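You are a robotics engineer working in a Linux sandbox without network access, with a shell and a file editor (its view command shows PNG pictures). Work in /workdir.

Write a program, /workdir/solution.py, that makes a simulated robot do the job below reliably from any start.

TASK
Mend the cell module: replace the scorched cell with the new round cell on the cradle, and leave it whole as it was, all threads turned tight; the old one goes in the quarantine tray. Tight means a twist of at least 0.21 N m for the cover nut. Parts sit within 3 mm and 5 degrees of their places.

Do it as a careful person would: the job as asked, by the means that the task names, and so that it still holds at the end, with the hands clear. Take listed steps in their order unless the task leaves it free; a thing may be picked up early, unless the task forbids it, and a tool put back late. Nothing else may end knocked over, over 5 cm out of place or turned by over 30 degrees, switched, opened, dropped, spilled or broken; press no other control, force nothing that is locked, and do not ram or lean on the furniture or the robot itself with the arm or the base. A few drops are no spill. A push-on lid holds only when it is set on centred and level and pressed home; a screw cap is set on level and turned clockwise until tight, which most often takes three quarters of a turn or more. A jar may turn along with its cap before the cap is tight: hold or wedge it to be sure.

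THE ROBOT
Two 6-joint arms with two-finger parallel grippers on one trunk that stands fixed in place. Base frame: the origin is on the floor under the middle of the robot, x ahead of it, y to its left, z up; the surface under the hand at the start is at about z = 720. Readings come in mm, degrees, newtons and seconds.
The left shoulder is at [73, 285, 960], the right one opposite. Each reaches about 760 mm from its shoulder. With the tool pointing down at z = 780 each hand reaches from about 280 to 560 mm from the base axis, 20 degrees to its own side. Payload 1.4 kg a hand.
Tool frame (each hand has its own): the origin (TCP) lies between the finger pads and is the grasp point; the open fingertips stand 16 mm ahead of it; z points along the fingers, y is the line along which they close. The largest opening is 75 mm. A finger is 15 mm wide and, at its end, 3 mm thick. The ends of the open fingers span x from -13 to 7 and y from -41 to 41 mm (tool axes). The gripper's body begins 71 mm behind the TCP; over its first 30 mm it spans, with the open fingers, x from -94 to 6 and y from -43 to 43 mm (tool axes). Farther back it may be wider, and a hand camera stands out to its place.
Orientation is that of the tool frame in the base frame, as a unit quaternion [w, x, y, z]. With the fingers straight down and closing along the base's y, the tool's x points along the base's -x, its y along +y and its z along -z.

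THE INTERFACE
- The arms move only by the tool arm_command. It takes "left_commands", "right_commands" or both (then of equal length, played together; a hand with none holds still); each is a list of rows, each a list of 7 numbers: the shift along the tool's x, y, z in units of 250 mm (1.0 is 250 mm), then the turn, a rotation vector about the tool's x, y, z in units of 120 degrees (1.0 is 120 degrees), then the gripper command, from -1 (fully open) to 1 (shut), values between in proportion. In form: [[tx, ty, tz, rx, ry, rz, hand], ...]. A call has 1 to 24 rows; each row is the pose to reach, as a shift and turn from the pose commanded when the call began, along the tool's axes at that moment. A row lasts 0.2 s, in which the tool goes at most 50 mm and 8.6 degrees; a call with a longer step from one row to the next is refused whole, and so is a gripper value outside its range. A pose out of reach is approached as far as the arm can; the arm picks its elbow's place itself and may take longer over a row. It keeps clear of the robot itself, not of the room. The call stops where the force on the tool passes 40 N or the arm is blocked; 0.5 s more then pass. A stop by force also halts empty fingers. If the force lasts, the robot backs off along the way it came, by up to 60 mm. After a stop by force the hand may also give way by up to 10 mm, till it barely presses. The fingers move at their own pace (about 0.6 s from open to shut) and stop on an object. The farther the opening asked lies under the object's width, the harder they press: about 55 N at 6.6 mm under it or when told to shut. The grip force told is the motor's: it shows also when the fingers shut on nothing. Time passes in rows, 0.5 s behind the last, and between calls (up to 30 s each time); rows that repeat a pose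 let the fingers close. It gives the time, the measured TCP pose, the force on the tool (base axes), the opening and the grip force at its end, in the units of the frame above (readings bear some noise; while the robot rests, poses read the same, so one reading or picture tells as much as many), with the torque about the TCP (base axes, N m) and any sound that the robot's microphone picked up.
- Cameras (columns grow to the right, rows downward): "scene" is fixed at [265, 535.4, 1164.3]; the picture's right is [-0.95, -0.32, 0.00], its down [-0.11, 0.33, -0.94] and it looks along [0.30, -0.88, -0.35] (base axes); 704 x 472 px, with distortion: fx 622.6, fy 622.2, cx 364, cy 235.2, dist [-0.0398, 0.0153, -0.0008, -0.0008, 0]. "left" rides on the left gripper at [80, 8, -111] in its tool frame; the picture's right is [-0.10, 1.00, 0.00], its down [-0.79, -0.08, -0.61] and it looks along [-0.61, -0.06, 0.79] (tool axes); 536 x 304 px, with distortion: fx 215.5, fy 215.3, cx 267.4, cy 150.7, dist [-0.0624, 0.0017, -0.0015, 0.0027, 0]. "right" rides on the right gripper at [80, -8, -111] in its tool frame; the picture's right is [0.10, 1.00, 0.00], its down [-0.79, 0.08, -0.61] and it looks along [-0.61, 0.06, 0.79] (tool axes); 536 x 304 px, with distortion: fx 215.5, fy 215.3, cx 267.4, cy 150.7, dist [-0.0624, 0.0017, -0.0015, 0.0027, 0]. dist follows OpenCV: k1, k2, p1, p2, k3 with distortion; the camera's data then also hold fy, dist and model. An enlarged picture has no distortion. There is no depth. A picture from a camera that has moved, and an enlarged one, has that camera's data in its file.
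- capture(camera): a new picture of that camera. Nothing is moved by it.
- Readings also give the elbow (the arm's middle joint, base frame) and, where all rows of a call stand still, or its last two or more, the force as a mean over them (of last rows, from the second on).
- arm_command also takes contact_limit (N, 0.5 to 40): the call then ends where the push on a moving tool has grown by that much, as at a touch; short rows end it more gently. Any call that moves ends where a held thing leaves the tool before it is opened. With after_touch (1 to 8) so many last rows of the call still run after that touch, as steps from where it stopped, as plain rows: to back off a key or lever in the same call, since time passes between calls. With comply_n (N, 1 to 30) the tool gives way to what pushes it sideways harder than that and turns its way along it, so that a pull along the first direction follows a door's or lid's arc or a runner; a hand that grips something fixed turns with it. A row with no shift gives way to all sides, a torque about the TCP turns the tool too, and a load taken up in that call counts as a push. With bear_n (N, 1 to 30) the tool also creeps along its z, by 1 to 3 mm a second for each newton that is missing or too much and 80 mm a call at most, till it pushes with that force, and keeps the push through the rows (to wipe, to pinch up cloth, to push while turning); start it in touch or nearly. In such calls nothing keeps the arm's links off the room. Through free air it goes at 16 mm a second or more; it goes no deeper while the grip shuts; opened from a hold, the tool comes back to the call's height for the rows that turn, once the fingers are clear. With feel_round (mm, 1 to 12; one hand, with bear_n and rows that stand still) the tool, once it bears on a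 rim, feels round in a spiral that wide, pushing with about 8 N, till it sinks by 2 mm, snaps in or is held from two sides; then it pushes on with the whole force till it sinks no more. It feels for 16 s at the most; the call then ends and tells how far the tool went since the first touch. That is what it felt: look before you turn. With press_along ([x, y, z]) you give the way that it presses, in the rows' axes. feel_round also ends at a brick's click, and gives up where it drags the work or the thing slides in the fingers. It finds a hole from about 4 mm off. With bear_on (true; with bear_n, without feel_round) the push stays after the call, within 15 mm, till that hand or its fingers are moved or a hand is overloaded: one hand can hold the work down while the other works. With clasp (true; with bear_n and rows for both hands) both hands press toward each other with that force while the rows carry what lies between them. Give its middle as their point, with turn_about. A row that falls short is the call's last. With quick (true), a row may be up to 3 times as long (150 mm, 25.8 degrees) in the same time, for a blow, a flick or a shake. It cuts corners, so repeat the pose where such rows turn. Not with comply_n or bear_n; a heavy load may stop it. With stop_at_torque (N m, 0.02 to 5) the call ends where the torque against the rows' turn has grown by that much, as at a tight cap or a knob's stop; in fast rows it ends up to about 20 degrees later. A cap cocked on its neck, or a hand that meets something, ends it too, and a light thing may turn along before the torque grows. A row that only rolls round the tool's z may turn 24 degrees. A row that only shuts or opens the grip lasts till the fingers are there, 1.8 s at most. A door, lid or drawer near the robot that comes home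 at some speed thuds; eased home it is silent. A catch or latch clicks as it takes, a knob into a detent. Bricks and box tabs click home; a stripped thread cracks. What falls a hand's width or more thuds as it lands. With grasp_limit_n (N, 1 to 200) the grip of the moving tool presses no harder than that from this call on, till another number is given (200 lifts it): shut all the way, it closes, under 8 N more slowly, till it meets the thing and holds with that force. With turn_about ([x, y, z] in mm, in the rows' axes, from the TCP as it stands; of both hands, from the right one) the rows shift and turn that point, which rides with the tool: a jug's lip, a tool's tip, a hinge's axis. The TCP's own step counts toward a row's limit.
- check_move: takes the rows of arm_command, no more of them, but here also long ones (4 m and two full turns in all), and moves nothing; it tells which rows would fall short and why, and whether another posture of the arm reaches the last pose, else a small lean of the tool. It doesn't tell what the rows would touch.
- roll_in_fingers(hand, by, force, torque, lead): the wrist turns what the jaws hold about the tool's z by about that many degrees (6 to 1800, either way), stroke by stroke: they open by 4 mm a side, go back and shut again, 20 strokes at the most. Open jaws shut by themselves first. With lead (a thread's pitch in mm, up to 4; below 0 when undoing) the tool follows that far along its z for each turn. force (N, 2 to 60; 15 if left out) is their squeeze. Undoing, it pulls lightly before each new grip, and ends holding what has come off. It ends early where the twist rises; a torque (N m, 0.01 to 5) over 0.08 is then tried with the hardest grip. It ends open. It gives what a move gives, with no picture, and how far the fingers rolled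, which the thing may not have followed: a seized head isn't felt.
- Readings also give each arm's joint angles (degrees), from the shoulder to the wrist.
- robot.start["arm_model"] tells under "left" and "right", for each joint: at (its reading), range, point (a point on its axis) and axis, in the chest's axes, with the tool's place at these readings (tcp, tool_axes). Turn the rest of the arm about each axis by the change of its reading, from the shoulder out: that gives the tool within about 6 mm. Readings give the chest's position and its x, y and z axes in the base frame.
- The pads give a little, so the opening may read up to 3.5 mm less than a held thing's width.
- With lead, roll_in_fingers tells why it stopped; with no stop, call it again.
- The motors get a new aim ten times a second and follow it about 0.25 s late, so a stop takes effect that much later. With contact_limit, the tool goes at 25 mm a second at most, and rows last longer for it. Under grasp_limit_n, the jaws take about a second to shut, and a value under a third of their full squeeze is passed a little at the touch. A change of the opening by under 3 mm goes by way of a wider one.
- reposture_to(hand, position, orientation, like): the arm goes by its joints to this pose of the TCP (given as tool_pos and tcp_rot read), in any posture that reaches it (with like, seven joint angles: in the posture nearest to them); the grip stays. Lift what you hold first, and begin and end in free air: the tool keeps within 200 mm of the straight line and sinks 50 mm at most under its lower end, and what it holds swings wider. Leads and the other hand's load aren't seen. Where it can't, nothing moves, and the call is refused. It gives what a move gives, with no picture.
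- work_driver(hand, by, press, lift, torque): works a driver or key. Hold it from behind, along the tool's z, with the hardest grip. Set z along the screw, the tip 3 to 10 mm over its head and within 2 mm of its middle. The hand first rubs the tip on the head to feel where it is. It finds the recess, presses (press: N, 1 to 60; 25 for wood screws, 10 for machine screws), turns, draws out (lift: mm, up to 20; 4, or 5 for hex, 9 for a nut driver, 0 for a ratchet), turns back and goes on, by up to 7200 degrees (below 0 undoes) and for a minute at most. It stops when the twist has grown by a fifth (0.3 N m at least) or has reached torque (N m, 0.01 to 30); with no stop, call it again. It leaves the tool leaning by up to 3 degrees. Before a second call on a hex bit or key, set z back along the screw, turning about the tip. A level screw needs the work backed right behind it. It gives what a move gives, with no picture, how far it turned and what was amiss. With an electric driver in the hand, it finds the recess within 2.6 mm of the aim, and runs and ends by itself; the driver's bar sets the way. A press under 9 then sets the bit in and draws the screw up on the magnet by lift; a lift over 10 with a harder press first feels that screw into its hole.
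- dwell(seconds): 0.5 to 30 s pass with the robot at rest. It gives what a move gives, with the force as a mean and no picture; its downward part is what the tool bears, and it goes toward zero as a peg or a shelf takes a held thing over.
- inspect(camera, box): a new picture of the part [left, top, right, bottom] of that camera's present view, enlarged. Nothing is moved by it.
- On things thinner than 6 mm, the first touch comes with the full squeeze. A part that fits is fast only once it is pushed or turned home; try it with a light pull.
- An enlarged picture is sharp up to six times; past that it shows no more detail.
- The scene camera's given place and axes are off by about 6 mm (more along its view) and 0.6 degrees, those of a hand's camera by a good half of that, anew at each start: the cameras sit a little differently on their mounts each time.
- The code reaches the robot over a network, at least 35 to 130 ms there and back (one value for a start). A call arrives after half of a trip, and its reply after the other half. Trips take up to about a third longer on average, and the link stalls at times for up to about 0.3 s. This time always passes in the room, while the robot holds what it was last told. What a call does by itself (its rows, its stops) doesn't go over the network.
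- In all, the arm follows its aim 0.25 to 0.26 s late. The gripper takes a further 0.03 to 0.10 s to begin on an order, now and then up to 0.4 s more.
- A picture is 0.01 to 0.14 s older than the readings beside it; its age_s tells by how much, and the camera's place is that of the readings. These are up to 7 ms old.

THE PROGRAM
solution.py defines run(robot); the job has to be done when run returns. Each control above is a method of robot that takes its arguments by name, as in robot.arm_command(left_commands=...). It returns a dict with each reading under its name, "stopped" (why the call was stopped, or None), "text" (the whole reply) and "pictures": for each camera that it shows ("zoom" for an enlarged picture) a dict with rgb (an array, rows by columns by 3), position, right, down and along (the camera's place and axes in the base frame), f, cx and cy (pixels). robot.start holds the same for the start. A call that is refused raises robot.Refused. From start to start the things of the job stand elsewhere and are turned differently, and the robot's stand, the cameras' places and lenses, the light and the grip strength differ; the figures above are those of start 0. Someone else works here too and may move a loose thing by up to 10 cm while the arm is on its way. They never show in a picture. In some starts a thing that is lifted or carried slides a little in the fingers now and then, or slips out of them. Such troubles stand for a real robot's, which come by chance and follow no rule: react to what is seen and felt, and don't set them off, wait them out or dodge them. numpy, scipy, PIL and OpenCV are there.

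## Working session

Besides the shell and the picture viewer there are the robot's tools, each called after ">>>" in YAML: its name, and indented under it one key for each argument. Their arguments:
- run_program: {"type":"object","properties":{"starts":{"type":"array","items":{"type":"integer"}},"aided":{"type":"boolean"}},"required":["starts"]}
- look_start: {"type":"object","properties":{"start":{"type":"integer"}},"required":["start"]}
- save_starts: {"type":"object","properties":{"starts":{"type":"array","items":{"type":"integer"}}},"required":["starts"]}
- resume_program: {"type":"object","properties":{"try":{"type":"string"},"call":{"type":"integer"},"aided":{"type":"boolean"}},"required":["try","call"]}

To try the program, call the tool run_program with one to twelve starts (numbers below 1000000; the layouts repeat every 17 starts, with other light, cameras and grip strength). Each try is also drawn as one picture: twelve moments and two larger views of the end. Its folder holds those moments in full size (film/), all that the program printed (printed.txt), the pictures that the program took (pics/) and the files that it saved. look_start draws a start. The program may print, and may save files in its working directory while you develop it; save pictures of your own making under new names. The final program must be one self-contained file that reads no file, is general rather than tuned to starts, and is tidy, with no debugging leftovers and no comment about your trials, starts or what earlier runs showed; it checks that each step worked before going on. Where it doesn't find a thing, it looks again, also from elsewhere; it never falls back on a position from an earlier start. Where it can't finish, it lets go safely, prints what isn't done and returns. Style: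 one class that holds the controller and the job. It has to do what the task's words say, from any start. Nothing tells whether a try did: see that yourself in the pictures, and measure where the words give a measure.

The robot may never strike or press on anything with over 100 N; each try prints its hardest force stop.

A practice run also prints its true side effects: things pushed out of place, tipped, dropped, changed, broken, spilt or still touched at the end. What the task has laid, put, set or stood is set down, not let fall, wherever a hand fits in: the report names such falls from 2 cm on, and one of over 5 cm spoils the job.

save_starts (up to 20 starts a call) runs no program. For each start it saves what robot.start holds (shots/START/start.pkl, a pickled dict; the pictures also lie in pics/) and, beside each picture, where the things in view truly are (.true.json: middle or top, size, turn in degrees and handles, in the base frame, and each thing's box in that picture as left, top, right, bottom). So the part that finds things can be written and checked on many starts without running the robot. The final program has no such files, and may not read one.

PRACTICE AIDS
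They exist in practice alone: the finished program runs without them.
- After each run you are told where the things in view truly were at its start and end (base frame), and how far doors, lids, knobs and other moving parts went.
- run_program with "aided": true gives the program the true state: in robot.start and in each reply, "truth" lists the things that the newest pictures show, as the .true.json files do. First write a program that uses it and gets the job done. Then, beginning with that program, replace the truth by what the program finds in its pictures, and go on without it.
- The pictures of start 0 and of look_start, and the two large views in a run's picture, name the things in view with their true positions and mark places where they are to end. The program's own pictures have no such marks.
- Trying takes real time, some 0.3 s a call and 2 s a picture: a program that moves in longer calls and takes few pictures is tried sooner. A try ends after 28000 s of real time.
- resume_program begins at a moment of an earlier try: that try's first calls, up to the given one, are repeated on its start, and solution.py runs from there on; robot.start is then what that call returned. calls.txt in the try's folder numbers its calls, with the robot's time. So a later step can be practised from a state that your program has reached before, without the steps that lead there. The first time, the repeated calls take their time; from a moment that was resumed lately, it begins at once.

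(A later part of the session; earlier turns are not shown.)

```bash
cd /workdir; cat src/00_head.py src/30_parts.py src/60_control.py src/62_plan.py
```

```text
"""Replace the scorched cell of the cell module with the new one from the cradle."""
from collections import namedtuple
from types import SimpleNamespace

import cv2
import numpy as np
from scipy.optimize import least_squares
from scipy.spatial.transform import Rotation

X, Y, Z = np.eye(3)
Trouble = RuntimeError


# ---------------------------------------------------------------- the parts

TABLE = 720.0
TRUNK = Shape([Box((-200, -400, 0), (165, 400, 900))])

# The module's parts share one frame: its origin lies on the table under the middle, x runs along the row of cells.
STUDS = (-94.0, 94.0)
POCKETS = (-56.25, -18.75, 18.75, 56.25)
POCKET_FLOOR, POCKET_RIM, LID_BOTTOM, LID_TOP, STUD_TOP = 10.0, 26.0, 72.0, 104.0, 112.0
BASE = Shape([Box((-110, -27, POCKET_FLOOR), (110, 27, POCKET_RIM), LIGHT), Box((-110, -36, 2), (110, 36, POCKET_FLOOR), DARK)]
             + [Drum(x, 0, 3, POCKET_RIM, STUD_TOP) for x in STUDS])
SLOT_PITCH = 10.0
SLOTS = [(line_rows(start, end, inward, DARK, 8), Z) for x in np.arange(-6, 7) * SLOT_PITCH for side in (1, -1)
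         for start, end, inward in (((x + 1.6 * side, -17, 104.2), (x + 1.6 * side, 17, 104.2), -side * X),
                                    ((x - 1, 18 * side, 104.2), (x + 1, 18 * side, 104.2), -side * Y))]
# The lid is the cover on the comb, with the links between them; they are handled as one.
COVER = Shape([Box((-110, -27, 84), (110, 27, LID_TOP), LIGHT)], SLOTS)
COMB = Shape([Box((-110, -27, LID_BOTTOM), (110, 27, 84), DARK)])
LID = join(COVER, COMB)

# A nut's origin is the middle of its foot.
NUT_HEIGHT, PITCH, THREAD = 18.0, 1.0, 6.0
TIGHT = 0.21
NUT = Shape([Drum(0, 0, 13.65, 5, NUT_HEIGHT, ANY), Drum(0, 0, 9, 0, 5)], [disc_mark((0, 0, NUT_HEIGHT), 3.6, DARK)])

# A cell's origin is its middle, z points to its red end.
CELL = Shape([Drum(0, 0, 15.9, -33.8, 33.8, ANY)],
             [band_mark((0, 0, 13), 16, RED), band_mark((0, 0, -17), 16, LIGHT),
              disc_mark((0, 0, -35), 8.5, ANY, -Z), disc_mark((0, 0, 35), 6.5, ANY)])
CRADLE_AXIS = 21.0
CRADLE = Shape([Box((-30, -26, 0), (30, 26, 5))]
               + [Box((x - 4, y - 5, 5), (x + 4, y + 5, 12.5)) for x in (-22, 22) for y in (-18, 18)])

TRAY_FLOOR = 4.0
TRAY_OUTLINE = Shape([Box((-65, -50, 0), (65, 50, 35), YELLOW)])
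TRAY = Shape([Box((-65, -50, 0), (65, 50, TRAY_FLOOR))] + [Box((x - 2, -50, 0), (x + 2, 50, 35)) for x in (-63, 63)]
             + [Box((-65, y - 2, 0), (65, y + 2, 35)) for y in (-48, 48)])

# The instruction board's origin is the middle of its lower edge; z runs up its face, which leans back.
BOARD_LEAN = 29.0
BOARD_FACE = Shape([Box((-210, 0, 0), (210, 2, 297), LIGHT)])
BOARD = Shape([Box((-213, -3, -60), (213, 120, 300))])


def cell_in_pocket(x, red_up):
    """The part of a seated cell that stands out of its pocket."""
    return Shape([Drum(x, 0, 15.9, POCKET_RIM, 78.8, ANY, (False, True))],
                 [disc_mark((x, 0, 80), 6.5 if red_up else 8.5, ANY)])


def pocket_rim(x):
    return Shape([], [disc_mark((x, 0, POCKET_RIM), 16.75, DARK)])


def nut_on_stud(x, rise=0.0):
    return Shape([Drum(x, 0, 13.65, LID_TOP + rise + 5, LID_TOP + rise + NUT_HEIGHT)])


WHOLE = join(BASE, LID, *(cell_in_pocket(x, True) for x in POCKETS), *map(nut_on_stud, STUDS))


class CellModuleRepair:
    """Drives the two arms by their joints, keeps a map of the things on the table, and does the job."""

    def __init__(self, robot):
        self.robot = robot
        self.things, self.stands, self.drag = {}, [], {}
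        self.random, self.reason = np.random.default_rng(0), None
        self.arms = [self.make_arm(name, side) for name, side in (("left", 1), ("right", -1))]
        self.read(robot.start)
        for arm in self.arms:
            arm.aim = arm.joints.copy()
            arm.lens = make_view(robot.start["pictures"][arm.name])
            arm.mount = arm.finger_mount = arm.given_mount = inv(arm.read_pose) @ arm.lens.pose

    def make_arm(self, name, side):
        start = self.robot.start
        points = np.array(start["arm_model"][name]["point"]) + start["chest position"]
        return SimpleNamespace(name=name, side=side, root=np.r_[points[0, :2], points[1, 2]], joints=None,
                               play=np.zeros(6), lag=FRICTION_LAG.copy(),
                               opening=OPENING, held=None, terms=USUAL_ERRORS, sightings=[])

    # ------------------------------------------------------------ readings and motion

    def read(self, reply):
        for arm in self.arms:
            if f"{arm.name}_tool_pos" in reply:
                joints = np.delete(np.array(reply[f"{arm.name}_joint angles"], float), 2)
                if arm.joints is not None:
                    arm.play = np.clip(arm.play + (joints - arm.joints) / PLAY, -1, 1)
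                arm.joints = joints
                arm.read_pose = frame(forward(arm, joints)[:3, :3], reply[f"{arm.name}_tool_pos"])
                arm.gap, arm.squeeze = reply[f"{arm.name}_finger_gap"], reply[f"{arm.name}_gripper_force"]
                arm.force, arm.moment = (np.array(reply[f"{arm.name}_{key}"], float) for key in ("wrist_force", "moment"))
        return reply

    def call(self, control, **arguments):
        return self.read(getattr(self.robot, control)(**arguments))

    @staticmethod
    def correction(arm, joints, play, terms=None):
        """What takes a pose as it is read to where it truly is."""
        return forward(arm, joints + joint_errors(arm, joints, play, terms)) @ inv(forward(arm, joints))

    def tool(self, arm):
        """The true pose of the tool."""
        return self.correction(arm, arm.joints, arm.play) @ arm.read_pose

    def send(self, arm, aims, opening=None, **options):
        """Set the fingers, then give the motors these aims, a row each or more; False if it was stopped."""
        last, stride = forward(arm, arm.aim), 3 if options.get("quick") else 1
        poses = [] if opening is None else [last]
        arm.opening = arm.opening if opening is None else float(np.clip(opening, 0, OPENING))
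        for pose in forward(arm, np.array(aims)):
            length, angle = apart(last, pose)
            count = int(np.ceil(max(length / 45, angle / 7.8, 1e-6) / stride))
            poses += [blend(last, pose, (step + 1) / count) for step in range(count)]
            last = pose
        for first in range(0, len(poses), 24):
            start = inv(forward(arm, arm.aim))
            rows = [np.r_[untwist(start @ pose) / np.repeat([250, 120], 3), 1 - 2 * arm.opening / OPENING].tolist()
                    for pose in poses[first:first + 24]]
            reply = self.call("arm_command", **{f"{arm.name}_commands": rows}, **options)
            if reply["stopped"] or "out of reach" in reply["text"]:
                arm.aim, self.reason = arm.joints.copy(), reply["stopped"] or "out of reach"
                return False
            arm.aim = inverse(arm, poses[first:first + 24][-1])
        return True

    @staticmethod
    def lead(arm, joints, way):
        """How far the aims must lie from the joints to bear what is held and to move each joint its way."""
        load = np.r_[0, np.abs(gravity_load(arm, joints)), 0, 0]
        lead = way * (np.where(way > 0, arm.lag[0], arm.lag[1]) + LOAD_LAG * load)
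        if arm.held:
            heights = forward(arm, joints + np.vstack([np.zeros(6), 0.1 * np.eye(6)]))[:, 2, 3]
            lead += np.degrees(kind_of(arm.held.name).weight * (heights[1:] - heights[0]) / np.radians(100) / STIFFNESS)
        return lead

    def follow(self, arm, path, opening=None, free=False, **options):
        """Follow a path of joint readings; if it runs through free air, learn the joints' friction from how it ends."""
        aims, trail = [], arm.joints.copy()
        for joints in path:
            trail = np.clip(trail, joints - 0.15, joints + 0.15)
            aims.append(joints + self.lead(arm, joints, (joints - trail) / 0.15))
        aims += aims[-1:] * (3 if options.get("quick") else 1)
        recent = path[-1] - (path[-4] if len(path) > 3 else arm.joints)
        if not self.send(arm, np.clip(aims, JOINT_LOW + (0, 0, 3, 0, 0, 0), JOINT_HIGH), opening, **options):
            return False
        if free:
            short = np.clip(path[-1] - arm.joints, -0.5, 0.5)
            arm.lag += 0.15 * np.array([short * (recent > 0.4), -short * (recent < -0.4)])
            arm.lag = np.clip(arm.lag, FRICTION_LAG - 0.4, FRICTION_LAG + 0.4)
        return True

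    def grip(self, arm, opening):
        self.send(arm, [arm.aim], opening)

    def anchor(self, arm):
        """Make the motors' aim known by naming the present pose as the one to reach."""
        pose = forward(arm, arm.joints)
        aim = arm.joints.copy()
        try:
            self.call("reposture_to", hand=arm.name, position=pose[:3, 3].tolist(), like=np.insert(aim, 2, 0).tolist(),
                      orientation=np.roll(Rotation.from_matrix(pose[:3, :3]).as_quat(), 1).tolist())
            arm.aim = aim
        except self.robot.Refused:
            pass

    # ------------------------------------------------------------ cameras

    def hand_view(self, arm, view):
        """Add the true place of the camera, and what its hand hides, to a picture just taken."""
        arm.read_pose = view.pose @ inv(arm.given_mount)
        view.hand, view.read_pose, view.joints, view.play = arm.name, arm.read_pose, arm.joints, arm.play
        view.pose, view.hulls = self.camera(arm, view), self.hulls(arm)
        return view

    def camera(self, arm, view, values=None):
        """The true pose of a hand's camera when it took a picture."""
        terms, mount = (arm.terms, arm.mount) if values is None else values
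        return self.correction(arm, view.joints, view.play, terms) @ view.read_pose @ mount

    def enlarge(self, camera, lens, pixels):
        """An enlarged picture of the part of a camera's view that holds these pixels."""
        low, high = np.clip(pixels.min(0), 0, lens.size), np.clip(pixels.max(0), 0, lens.size)
        half = lens.size / 2 * np.clip(((high - low) / lens.size).max(), 1 / 6, 1)
        middle = np.clip((low + high) / 2, half, lens.size - half)
        box = np.round(np.r_[middle - half, middle + half]).astype(int).tolist()
        return make_view(self.call("inspect", camera=camera, box=box)["pictures"]["zoom"])

    def snap(self, arm, points=None, border=8.0):
        """A picture from a hand's camera: the whole view, or enlarged on these points."""
        if points is None:
            return self.hand_view(arm, make_view(self.call("capture", camera=arm.name)["pictures"][arm.name]))
        seen = carry(inv(self.tool(arm) @ arm.mount), points)
        pixels = project(arm.lens, np.vstack([seen + border * way for way in (X, -X, Y, -Y)]))
        pixels = pixels[pixels[:, 0] > -1e4] if (pixels[:, 0] > -1e4).any() else np.array([(0, 0), arm.lens.size])
        return self.hand_view(arm, self.enlarge(arm.name, arm.lens, pixels))

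    def find_mount(self, arm):
        """Measure where the camera sits on the hand from its picture of the fingers."""
        shape = finger_outline(arm.gap)
        view = self.snap(arm, carry(self.tool(arm), np.vstack([rows[:, :3] for rows, _ in shape.marks])))
        view.hulls = []
        fits = [fit_edges(view, shape, self.tool(arm) @ shift(*offset), (4, 4, 4, 0.02, 0.02, 0.02), 6)
                for offset in np.vstack([np.zeros(3), 4 * np.eye(3), -4 * np.eye(3)])]
        fit = max(fits, key=lambda fit: fit.count)
        if fit.support > 0.8:
            arm.mount = arm.finger_mount = inv(fit.pose) @ view.pose
        return fit.support > 0.8

    def calibrate(self):
        """Fit the arms' joint errors and camera mounts, and the places where the module stood, to its sightings."""
        pivot = shift(z=80)
        usual = np.r_[USUAL_ERRORS, np.zeros(6)]
        doubt = np.r_[[2.0] * 6, 0.06, 0.08, 0.5, 0.02 + 0.4 * PLAY, [0.5] * 3, [0.35] * 3]

        def unpack(values):
            errors = [(own[:15], twist(own[15:]) @ arm.finger_mount) for arm, own in zip(self.arms, values[:42].reshape(2, -1))]
            return errors, [level(*place) for place in values[42:].reshape(-1, 3)]

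        def misses(values):
            errors, places = unpack(values)
            parts = [(values[:42] - np.tile(usual, 2)) / np.tile(doubt, 2)]
            for arm, own in zip(self.arms, errors):
                parts += [untwist(inv(places[stand] @ pivot) @ self.camera(arm, view, own) @ seen @ pivot) / noise
                          for view, seen, noise, stand in arm.sightings]
            return np.concatenate(parts)

        start = np.r_[usual, usual, np.ravel([(*pose[:2, 3], heading(pose[:3, 0])) for pose in self.stands])]
        errors, self.stands = unpack(least_squares(misses, start, loss="soft_l1", f_scale=2.0, ftol=1e-4).x)
        for arm, own in zip(self.arms, errors):
            arm.terms, arm.mount = own
        self.things["module"].pose = self.stands[-1]

    # ------------------------------------------------------------ paths

    def balls(self, arm, joints, gap=None):
        """Centres and radii of balls that fill the arm and its hand: as that is now, or empty and open by gap."""
        joints = np.nan_to_num(joints + joint_errors(arm, joints))
        hand = hand_balls(arm.opening if gap is None else gap)
        if arm.held and gap is None:
            load = np.array(kind_of(arm.held.name).balls)
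            hand = np.vstack([hand, np.c_[carry(arm.held.grasp, load[:, :3]), load[:, 3]]])
        centres, radii = arm_balls(arm, joints)
        return np.concatenate([carry(forward(arm, joints), hand[:, :3]), centres], -2), np.r_[hand[:, 3], radii]

    def clearance(self, points, ignore=()):
        """Distance of points from the things on the map; beyond 120 mm it is only rough."""
        free = distance(TRUNK, points)
        for shape, pose in self.obstacles(ignore):
            local, ends = carry(inv(pose), points), corners(shape)
            away = distance(Shape([Box(ends.min(0), ends.max(0))]), local)
            away[away < 120] = distance(shape, local[away < 120])
            free = np.minimum(free, away)
        return free

    def room(self, arm, joints, ignore=(), gap=None, alone=False):
        """The least distance from the arm to anything else, for each set of joint readings."""
        centres, radii = self.balls(arm, joints, gap)
        free = np.minimum(centres[..., 2] - TABLE, self.clearance(centres, ignore))
        if not alone:
            theirs, sizes = self.balls(self.other(arm), self.other(arm).joints)
            for centre, size in zip(theirs[sizes > 10], sizes[sizes > 10]):
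                free = np.minimum(free, np.linalg.norm(centres - centre, axis=-1) - size - 25)
        return (free - radii).min(-1)

    def other(self, arm):
        return self.arms[arm is self.arms[0]]

    def stepped(self, arm, corners, pace):
        """A path through these sets of joint readings in even steps of about so many millimetres."""
        path = [corners[0]]
        for first, second in zip(corners, corners[1:]):
            count = int(np.ceil(self.travel_length(arm, first, second) / pace - 1e-6))
            path += list(np.linspace(first, second, count + 1)[1:])

    @staticmethod
    def travel_length(arm, first, second):
        poses = forward(arm, np.linspace(first, second, 4))
        return sum(max(length, 5.5 * angle) for length, angle in map(apart, poses, poses[1:]))

    def route(self, arm, goal):
        """Corners of a free way from the present joint readings to the goal, or None; from tight ends it leads away."""
        start, lift = arm.joints, np.array([0, -1.0, 0.2, 0.6, 0, 0])
        ends = self.room(arm, np.array([start, goal]))
        if ends[1] < -20 or leeway(goal) < -4:
            return None

        def escapes(joints):
            found = inverse(arm, np.array([shift(z=up) @ forward(arm, joints) @ shift(z=-back)
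                                           for up, back in ((45, 0), (0, 45), (110, 0), (60, 60))]))
            return [joints + lift * degrees for degrees in (0, 6, 14, 30)] + list(found[leeway(found) > 0])

        def free(corners, margin, growth):
            path = self.stepped(arm, corners, 10.0)
            gone = np.arange(len(path)) * growth
            needed = np.minimum(margin, np.minimum(ends[0] - 1 + gone, ends[1] - 1 + gone[::-1]))
            return leeway(path).min() > min(0, leeway(start), leeway(goal)) - 0.5 and (self.room(arm, path) > needed).all()

        ways = sorted(([start, first, second, goal] for first in escapes(start) for second in escapes(goal)),
                      key=lambda way: np.linalg.norm(np.diff(way, axis=0), axis=1).sum())
        for spread in np.linspace(3, 25, 60):
            first, second = (end + lift * self.random.uniform(0, 30) + self.random.normal(0, spread, 6) for end in (start, goal))
            ways.append([start, first, second, goal])
        return next((way for limits in ((20, 1.5), (12, 0.3)) for way in ways if free(way, *limits)), None)

    def travel(self, arm, goal, pace=36.0):
        """Go to these joint readings round the things, speeding up and slowing down gently."""
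        corners = self.route(arm, goal)
        if corners is None:
            raise Trouble(f"no free way for the {arm.name} arm")
        fine = self.stepped(arm, corners, 2.0)
        gone, marks = 0.0, []
        while gone < len(fine) - 1:
            gone += min(pace / 2, 3 + 0.6 * gone, 1.5 + 0.4 * (len(fine) - 1 - gone))
            marks.append(min(int(gone), len(fine) - 1))
        if not self.follow(arm, fine[marks + [-1]], free=True):
            raise Trouble(f"the {arm.name} arm met something on its way")
        if (np.abs(goal - arm.joints) > (1.8, 3, 3.5, 2.8, 1.8, 1.8)).any() and self.room(arm, arm.joints) > 10:
            self.anchor(arm)
            self.follow(arm, [goal])

    def slide(self, arm, pose, pace=8.0, **options):
        """Move the tool to a true pose along a straight line."""
        start = self.tool(arm)
        length, angle = apart(start, pose)
        count = int(max(length, 3 * angle) / pace) + 1
        path = solve(arm, np.array([blend(start, pose, (step + 1) / count) for step in range(count)]))
        if leeway(path).min() < -8:
            raise Trouble(f"the {arm.name} arm cannot reach there")
        return self.follow(arm, path, **options)

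    def draw_back(self, arm, length):
        """Move the tool back along itself, or else up or toward the shoulder, whichever is within reach."""
        start = self.tool(arm)
        ends = [start @ shift(z=-length), shift(z=length) @ start, shift(*length * unit(arm.root - start[:3, 3])) @ start]
        return self.slide(arm, next((end for end in ends if leeway(solve(arm, end)) > -3), ends[-1]), 4)

    def viewpoints(self, arm, points, count=600, near=70.0, far=220.0, lowest=33.0):
        """Joint readings, drawn at random, at which the hand's camera sees most of these points from a safe place."""
        middle, draw = points.mean(0), self.random.uniform
        facing = heading(middle - arm.root)
        poses = np.array([pointing_down(middle, facing + draw(-25, 25), draw(-10, 50)) @ spin(X * draw(-20, 20))
                          @ spin(Z * draw(-100, 100)) @ shift(-80, 0, 111)
                          @ shift(*(111 + draw(near, far)) * np.array([draw(0.1, 0.6), draw(-0.35, 0.35), -1]))
                          for _ in range(count)])
        joints = solve(arm, poses)
        good = (leeway(joints) > 6) & (self.room(arm, joints, alone=True) > 45)
        lens = SimpleNamespace(**{**vars(arm.lens), "hulls": self.hulls(arm)})
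        cameras = poses[good] @ arm.mount
        seen = in_sight(lens, carry(inv(cameras), points), 12).mean(-1)
        steep = unit(cameras[:, :3, 3] - middle)[:, 2]
        return joints[good][(seen > 0.85) & (steep > np.sin(np.radians(lowest)))]

    @staticmethod
    def hulls(arm):
        return [carry(inv(arm.mount), hull) for hull in hand_hulls(arm.gap)]

    def settle(self, arm, pose, point=(0, 0, 0), across=0.5, depth=1.5, tilt=0.8, tries=12):
        """Bring the tool close to a true pose, judged at a point that rides with it; the wrist takes up small errors.

        Small steps of the joints scatter, so the tolerances grow from try to try. False if it did not get there.
        """
        weights = 1 / np.array([across, across, depth, tilt, tilt, 0.6 * tilt])
        extra = np.zeros(6)

        def miss(tool):
            return weights * np.r_[carry(pose, point) - carry(tool, point), angles(pose[:3, :3] @ tool[:3, :3].T)]

        for attempt in range(tries):
            tool, before = self.tool(arm), arm.joints
            error = miss(tool)
            if max(norm(error[:2]), np.abs(error[2:]).max()) < 1 + 0.02 * attempt ** 2:
                return True
            nudged = forward(arm, before + 0.1 * np.eye(6)) @ inv(forward(arm, before)) @ tool
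            slopes = np.array([error - miss(other) for other in nudged]).T / 0.1
            moving = np.ones(6, bool)
            for _ in range(6):
                step = np.linalg.lstsq(np.vstack([slopes * moving, np.diag(0.1 / LEAST_STEP)]), np.r_[error, np.zeros(6)], None)[0]
                short = np.where(moving, np.abs(step) / LEAST_STEP, np.inf)
                if short.min() >= 1:
                    break
                moving[short.argmin()] = False
            way = np.sign(step) * moving
            wanted = step * moving + (way - arm.play) * np.abs(way) * np.maximum(arm.terms[9:15], 0)
            if not self.send(arm, [before + wanted + self.lead(arm, before, way) + way * extra] * 2):
                raise Trouble(f"the {arm.name} hand was stopped: {self.reason}")
            gone = (arm.joints - before) * way
            extra += 0.15 * moving * (gone < 0.4 * np.abs(wanted)) - 0.5 * np.clip(gone - np.abs(wanted) - 0.1, 0, 0.6)
        return np.abs(miss(self.tool(arm))).max() < 2
```

```bash
cd /workdir; cat src/64_map.py src/66_choose.py
```

```text
    # ------------------------------------------------------------ the map

    def note(self, name, pose, place="table", shape=None):
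        """Put a thing on the map; the pose and shape of a part whose place is the module are in the module's axes."""
        self.things[name] = SimpleNamespace(pose=pose, place=place, shape=shape or kind_of(name).body)

    def fitted(self):
        return [name for name, thing in self.things.items() if thing.place == "module"]

    def where(self, name):
        thing = self.things[name]
        return self.things["module"].pose @ thing.pose if thing.place == "module" else thing.pose

    def look_of(self, name):
        if name == "module":
            return join(*(self.things[part].shape for part in [name] + self.fitted()))
        return kind_of(name).look

    def obstacles(self, ignore=()):
        """Shape and pose of all that stands on the table."""
        module = self.things.get("module")
        return [(thing.shape, module.pose if thing.place == "module" else thing.pose) for name, thing in self.things.items()
                if name not in ignore and (module.place if thing.place == "module" else thing.place) not in ("hand", "lost")]

    def screens(self, name, hand):
        """What may hide a thing from the camera of this hand."""
        found = self.obstacles([name] + (self.fitted() if name == "module" else []))
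        for arm in self.arms:
            if arm.held and arm.held.name != name:
                found.append((kind_of(arm.held.name).body, self.tool(arm) @ arm.held.grasp))
            if arm.held and arm.name != hand:
                found.append((hand_shape(arm.gap), self.tool(arm)))
        return found

    def park(self, arm):
        if np.abs(lookouts(arm)[-1] - arm.joints).max() > 4:
            self.travel(arm, lookouts(arm)[-1])

    def go(self, arm, joints):
        """Travel, with the other arm out of the way."""
        self.park(self.other(arm))
        self.travel(arm, joints)

    def guesses(self, view, name, centre, half):
        """Poses that a thing may have in a picture."""
        if name in PAINT:
            floor = CRADLE_AXIS - 16 if self.things[name].place == "cradle" else 0.0
            return cell_guesses(view, PAINT[name], centre, half, floor, self.screens(name, view.hand))
        if name in NUTS:
            return [pose for pose in nut_guesses(view, centre, half) if self.clearance(pose[None, :3, 3] + 9 * Z, [name]) > 10]
        if name == "tray":
            return tray_guesses(view, centre, half)
        if name == "module" and "lid" not in self.fitted():
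            return []
        poses = lid_guesses(view, TABLE + LID_TOP - LID_BOTTOM * (name == "lid"), centre, min(half, 300))
        return [pose if pose[:3, 0] @ self.things[name].pose[:3, 0] > 0 else pose @ spin(Z * 180) for pose in poses]

    def measure(self, view, name, guesses, reach=5.0):
        """The best fit of a thing in a picture from these guesses, or None if none is credible."""
        kind, screens = kind_of(name), self.screens(name, view.hand)
        shape = self.look_of(name)
        fits = [fit_edges(view, shape, guess, kind.spread, reach * (1 + (name == "tray")), screens, kind.middle) for guess in guesses]
        fits = [fit for fit in fits if fit.support > 0.65 and fit.count > (35 if name != "module" else 55 if fit.support > 0.88 else 100)]
        if name in PAINT:
            module = self.things["module"]
            fits = [fit for fit in fits if distance(module.shape, (inv(module.pose) @ fit.pose)[None, :3, 3]) > 8
                    and np.diff(cell_likeness(view, [fit.pose, fit.pose @ spin(X * 180)], PAINT[name], screens)) < 0.3]
        return max(fits, key=lambda fit: fit.count * fit.support, default=None)

    def examine(self, arm, name, border=12.0):
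        """Measure a thing at about its place on the map, and put the map right; its pose as this arm sees it, or None."""
        thing, kind = self.things[name], kind_of(name)
        view = self.snap(arm, carry(thing.pose, corners(self.look_of(name))), border)
        fit = self.measure(view, name, [thing.pose])
        if fit is None or fit.support < 0.9:
            nearby = [shift(*offset) @ thing.pose for offset in 6 * np.array([X, -X, Y, -Y, 0 * Z])]
            fit = self.measure(view, name, nearby + self.guesses(view, name, thing.pose[:2, 3], 130 + border))
        if fit is None:
            return None
        height = carry(thing.pose, kind.middle)[2]
        if name in PAINT and abs(fit.pose[:3, 2] @ thing.pose[:3, 2]) < 0.7:
            height = TABLE + (35 if abs(fit.pose[2, 2]) > 0.7 else 16)
        thing.pose, thing.view = resting(name, fit.pose, height), view
        if thing.place == "cradle":
            self.note("cradle", level(*thing.pose[:2, 3], heading(thing.pose[:3, 2])), shape=CRADLE)
        return fit.pose

    def spot(self, arm, name, view):
        """Look closely at whatever in a wide picture may be this thing; True once it is found."""
        thing = self.things[name]
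        known = thing.pose
        centres = [(x, y) for x in (380, 600) for y in (-400, -130, 130, 400)]
        if name in ("module", "lid"):
            top = TABLE + LID_TOP - LID_BOTTOM * (name == "lid")
            tiles = [np.array([(x + dx, y + dy, top) for dx in (-100, 100) for dy in (-130, 130)]) for x, y in centres]
            tiles = [tile for tile in tiles if in_sight(view, carry(inv(view.pose), tile.mean(0)))]
            tiles.sort(key=lambda tile: norm(tile.mean(0) - known[:3, 3]))
            found = (self.guesses(self.snap(arm, tile), name, tile.mean(0), 260) for tile in tiles)
            guesses = (poses[len(poses) // 2] for poses in found if poses)
        else:
            guesses = sorted(self.guesses(view, name, (550, 0), 600), key=lambda pose: norm(pose[:3, 3] - known[:3, 3]))[:8]
        for guess in guesses:
            thing.pose = resting(name, guess, carry(guess, kind_of(name).middle)[2] if name in PAINT else
                                 TABLE + kind_of(name).middle[2] - LID_BOTTOM * (name == "lid"))
            if self.examine(arm, name, 40) is not None:
                return True
        thing.pose = known
        return False

    def search(self, name):
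        """Find a thing that isn't where the map has it, from one place after the other."""
        thing = self.things[name]
        around = thing.pose[:3, 3] * (1, 1, 0) + [(x, y, TABLE + 20) for x in (-90, 90) for y in (-90, 90)]
        arms = sorted(self.arms, key=lambda arm: norm(arm.read_pose[:3, 3] - thing.pose[:3, 3]))
        stations = [(arms[0], None)] + [(arm, joints) for arm in arms for joints in lookouts(arm)[::-1]]
        for arm in arms:
            close = self.viewpoints(arm, around, 1500, 170, 300)
            stations += [(arm, close[index]) for index in spread_out(close, 3)[:len(close)]]
        for arm, joints in stations:
            if joints is not None:
                self.go(arm, joints)
            if self.spot(arm, name, self.snap(arm)):
                thing.place = "table" if thing.place == "lost" else thing.place
                return
        raise Trouble(f"the {name} is nowhere to be seen")

    def locate(self, arm, name):
        """The pose of a thing as this arm sees it, if it is about where the map has it; else it is sought, and None."""
        thing = self.things[name]
        if thing.place == "module":
            seen = self.locate(arm, "module")
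            return None if seen is None else seen @ thing.pose
        expected, seen = thing.pose, self.examine(arm, name)
        if seen is None:
            self.search(name)
        elif name in ("tray", "module") or between(seen[:3, 2], expected[:3, 2]) < 15:
            moved = carry(thing.pose, corners(self.look_of(name))) - carry(expected, corners(self.look_of(name)))
            return seen if np.linalg.norm(moved, axis=1).max() < 22 else None
        return None

    def module_seen(self, arm):
        seen = self.locate(arm, "module")
        if seen is None:
            raise Trouble("the module has been moved")
        return seen

    def confirm(self, arm, name, module):
        """Look whether a part sits at its place on the module, which has this pose; if not, put the map right."""
        expected, kind = module @ self.things[name].pose, kind_of(name)
        view = self.snap(arm, carry(expected, corners(kind.look)), 20)
        fit = self.measure(view, name, [shift(z=rise) @ expected for rise in (0, -3, 3, 8, 16)])
        if fit is None:
            self.note(name, expected, "lost")
        elif norm(carry(fit.pose, kind.middle) - carry(expected, kind.middle)) > 7:
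            self.note(name, resting(name, fit.pose, carry(fit.pose, kind.middle)[2]))

    def sight(self, arm):
        """Add a sighting of the module to the calibration; a module that has been moved gets a new stand."""
        module, expected = self.things["module"], self.things["module"].pose
        doubt = (70, 40, 25, 20, 12)[min(len(arm.sightings), 4)]
        seen = self.examine(arm, "module", doubt * 0.7)
        if seen is not None:
            if not self.stands or norm((seen @ shift(z=80) - expected @ shift(z=80))[:3, 3]) > doubt:
                self.stands.append(module.pose)
            noise = np.array([0.4, 0.4, 0.4, 0.12, 0.1, 0.1]) * max(1, norm(module.view.pose[:3, 3] - seen[:3, 3]) / 350) ** 2
            arm.sightings.append((module.view, inv(module.view.pose) @ seen, noise, len(self.stands) - 1))
            self.calibrate()

    def survey(self):
        """Find the module, the free table and the other things, and calibrate both arms on the module."""
        for arm in self.arms:
            self.anchor(arm)
        for arm in sorted(self.arms, key=lambda arm: -abs(arm.read_pose[1, 3])):
            self.park(arm)
            self.find_mount(arm)
        self.note("module", level(510, 0, -90), "lost", join(BASE, *(cell_in_pocket(x, True) for x in POCKETS)))
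        self.note("lid", np.eye(4), "module")
        for name, x in NUTS.items():
            self.note(name, shift(x, 0, LID_TOP), "module", nut_on_stud(x))
        self.search("module")
        views = []
        for arm in self.arms:
            for joints in lookouts(arm):
                self.go(arm, joints)
                views.append((arm, self.snap(arm)))
                self.sight(arm)
        self.map_table(views)
        for arm in self.arms:
            module = self.things["module"].pose
            close = self.viewpoints(arm, carry(module, [(x, y, LID_TOP) for x in np.linspace(-110, 110, 9) for y in (-27, 27)]), 1500)
            weights = np.array([3, 1.5, 1, 1, 1.5, 0.6])
            close = [close[index] for index in spread_out(close * weights, 6)[:len(close)]]
            while close:
                self.go(arm, close.pop(int(np.argmin([norm((joints - arm.joints) * weights) for joints in close]))))
                self.sight(arm)
        self.map_table(views)

    def map_table(self, views):
        """Map the bare table, the board, the tray and the new cell from the wide pictures."""
        for arm, view in views:
            view.pose = self.camera(arm, view)
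        views, module = [view for _, view in views], self.things["module"].pose
        grid, bare, bright = table_map(views, module)
        self.table = SimpleNamespace(corner=grid[0, 0], depth=5 * cv2.distanceTransform(bare.astype(np.uint8), cv2.DIST_L2, 5))
        boards = [[fit_edges(view, BOARD_FACE, guess, (25, 8, 3, 3, 0.5, 2), 20, [(WHOLE, module)]) for view in views]
                  for guess in board_guesses(grid, bare, bright)]
        fits = max(([fit for fit in fits if fit.support > 0.6] for fits in boards), key=lambda fits: sum(fit.count for fit in fits), default=[])
        if sum(fit.count for fit in fits) > 400:
            poses = np.array([fit.pose for fit in fits if fit.count > 0.5 * max(other.count for other in fits)])
            middle = np.median(poses, 0)
            self.note("board", level(*middle[:2, 3], heading(middle[:3, 0])) @ spin(-X * BOARD_LEAN), shape=BOARD)
        self.note("tray", module, "lost")
        fits = [self.measure(view, "tray", self.guesses(view, "tray", (550, 0), 600)) for view in views]
        if any(fits):
            self.note("tray", resting("tray", max(filter(None, fits), key=lambda fit: fit.count * fit.support).pose, TABLE + 20))
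        else:
            self.search("tray")
        self.note("new cell", module, "cradle")
        poses = [pose for view in views for pose in self.guesses(view, "new cell", (550, 0), 600)[:1] if abs(pose[2, 2]) < 0.7]
        if poses:
            pose = min(poses, key=lambda pose: sum(min(norm(pose[:3, 3] - other[:3, 3]), 40) for other in poses))
            self.note("new cell", pose, "cradle")
            self.note("cradle", level(*pose[:2, 3], heading(pose[:3, 2])), shape=CRADLE)
        else:
            self.search("new cell")

    def rests(self, name, near):
        """Poses in which a part can rest on free table, each with a cost that prefers room and a short way."""
        if name == "lid":
            poses = [level(0, 0, heading(self.things["module"].pose[:3, 0]) + yaw, -LID_BOTTOM) for yaw in range(-60, 61, 20)]
            foot, radius = np.array([(x, 0, 88) for x in (-85, -42, 0, 42, 85)]), 37
        elif name in NUTS:
            poses, foot, radius = [level(0, 0)], np.array([(0, 0, 9)]), 14
        else:
            poses = [standing(Z * (TABLE + 35), up) for up in (True, False)] + [lying(Z * (TABLE + 16), yaw) for yaw in range(0, 360, 30)]
            foot, radius = np.array([(0, 0, -20), (0, 0, 20)]), 20
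        pitch = 50 if name in PAINT else 25
        places = np.array([shift(x, y) for x in range(250, 620, pitch) for y in range(-600, 601, pitch)])
        poses = (places[:, None] @ np.array(poses)).reshape(-1, 4, 4)
        points = carry(poses, foot)
        cells = np.clip(np.round((points - self.table.corner)[..., 1::-1] / 5).astype(int), 0, len(self.table.depth) - 1)
        inland = self.table.depth[cells[..., 0], cells[..., 1]].min(1) - radius
        room = self.clearance(points, [name]).min(1) - radius
        costs = np.maximum(70 - room, 0) / 8 + np.maximum(70 - inland, 0) / 8 + np.linalg.norm(poses[:, :2, 3] - near[:2], axis=1) / 100
        if name != "new cell" and "new cell" in self.things:
            costs += np.maximum(200 - np.linalg.norm((points - self.things["new cell"].pose[:3, 3])[..., :2], axis=2).min(1), 0) / 10
        if name in PAINT:
            costs += 25 * (np.abs(poses[:, 2, 2]) < 0.7)
        good = (inland > 22) & (room > 28) & (np.hypot(poses[:, 0, 3] - 60, np.abs(poses[:, 1, 3]) - 300) < 560)
        return list(zip(poses[good], costs[good]))

    # ------------------------------------------------------------ choosing arm, grasp and way

    def ease(self, arm, name, tools, opening, lift):
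        """How well the open hand fits at each of these poses, behind it and above it: spare millimetres, up to 14."""
        joints = solve(arm, np.stack([tools, tools @ shift(z=-35), shift(z=lift) @ tools]))
        spare = np.minimum(14, (1.2 * leeway(joints) - np.array([[3], [0], [0]])).min(0))
        good = spare > 0
        if good.any():
            room = self.room(arm, joints[:, good], [name], opening, alone=True)
            spare[good] = np.minimum(spare[good], room.min(0))
        return spare

    def best_tool(self, arm, name, pose, grasp):
        """The cost and the best of the tool's poses that hold a part at this pose with this grasp."""
        tools = pose @ spins_of(name) @ grasp.pose
        spare = self.ease(arm, name, tools, grasp.opening, self.lift_at(name, pose))
        around = np.maximum(np.roll(spare, 1), -2) + np.maximum(np.roll(spare, -1), -2)
        best = np.argmax(spare + 0.1 * around + 0.03 * leeway(solve(arm, tools)))
        return (24 / (spare[best] + 0.5) if spare[best] > 1 else np.inf), tools[best]

    def plan(self, name, goals, grasps, last=None, steepest=90.0):
        """Arm, grasp and end pose of the first leg of the cheapest way to a goal, by way of the table if need be.

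        Goals come with their costs. At the goal the tool may lean by steepest at the most; last names its arm and grasp.
        """
        start, stops = self.where(name), [] if name == "lid" else self.rests(name, goals[0][0][:3, 3])
        poses, extra = map(np.array, zip((start, 0.0), *goals, *stops))
        is_goal = np.arange(len(poses)) <= len(goals)
        is_goal[0] = False
        ways = [(arm, grasp) for arm in self.arms for grasp in grasps]
        price = 12 + np.array([grasp.cost for _, grasp in ways])
        costs = np.full((len(ways), len(poses)), np.inf)
        for row, (arm, grasp) in zip(costs, ways):
            tools, hand = poses[:, None] @ (spins_of(name)[::2] @ grasp.pose), hand_balls(grasp.opening)
            over = (tools[..., 2, :3] @ hand[:, :3].T + tools[..., 2, 3:] - hand[:, 3]).min(-1) - TABLE
            may_end = (-tools[..., 2, 2] > np.cos(np.radians(steepest + 1))) & (not last or (last[0] is arm and last[1] is grasp))
            good = (over > -1) & (may_end | ~is_goal[:, None])
            over[good] = np.minimum(over[good], 1.2 * leeway(inverse(arm, tools[good])))
            spare = np.where(good, np.minimum(over + 2, 14), -1).max(1)
            row[spare > 1] = 24 / (spare[spare > 1] + 0.5)
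        checked = set()
        while True:
            so_far, steps = np.where(np.arange(len(poses)) == 0, 0.0, np.inf), []
            for _ in range(3 if stops else 1):
                taken = np.where(is_goal, np.inf, so_far) + costs
                put = (taken.min(1) + price)[:, None] + costs + extra
                steps.append((taken.argmin(1), put.argmin(0), np.where(is_goal, put.min(0), np.inf)))
                so_far = put.min(0)
            count, end = np.unravel_index(np.argmin([total for _, _, total in steps]), (len(steps), len(poses)))
            if np.isinf(steps[count][2][end]):
                raise Trouble(f"no arm can move the {name} to its place")
            legs = []
            for source, way, _ in steps[count::-1]:
                legs.append((way[end], source[way[end]], end))
                end = legs[-1][1]
            unchecked = {(way, place) for way, *places in legs for place in places} - checked
            if not unchecked:
                way, _, end = legs[-1]
                return SimpleNamespace(arm=ways[way][0], grasp=ways[way][1], end=poses[end], final=is_goal[end], legs=legs)
            for way, place in unchecked:
                costs[way, place] = self.best_tool(ways[way][0], name, poses[place], ways[way][1])[0]
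            checked |= unchecked

    def lift_at(self, name, pose):
        """How far a part at this pose must rise to be clear."""
        if norm(carry(inv(self.things["module"].pose), pose[:3, 3])[:2] * (0.3, 1)) < 36:
            return 48.0 if name == "lid" else 80.0 if name in PAINT else 20.0
        return 50.0 if norm((pose - self.things["tray"].pose)[:2, 3]) < 70 else 30.0
```

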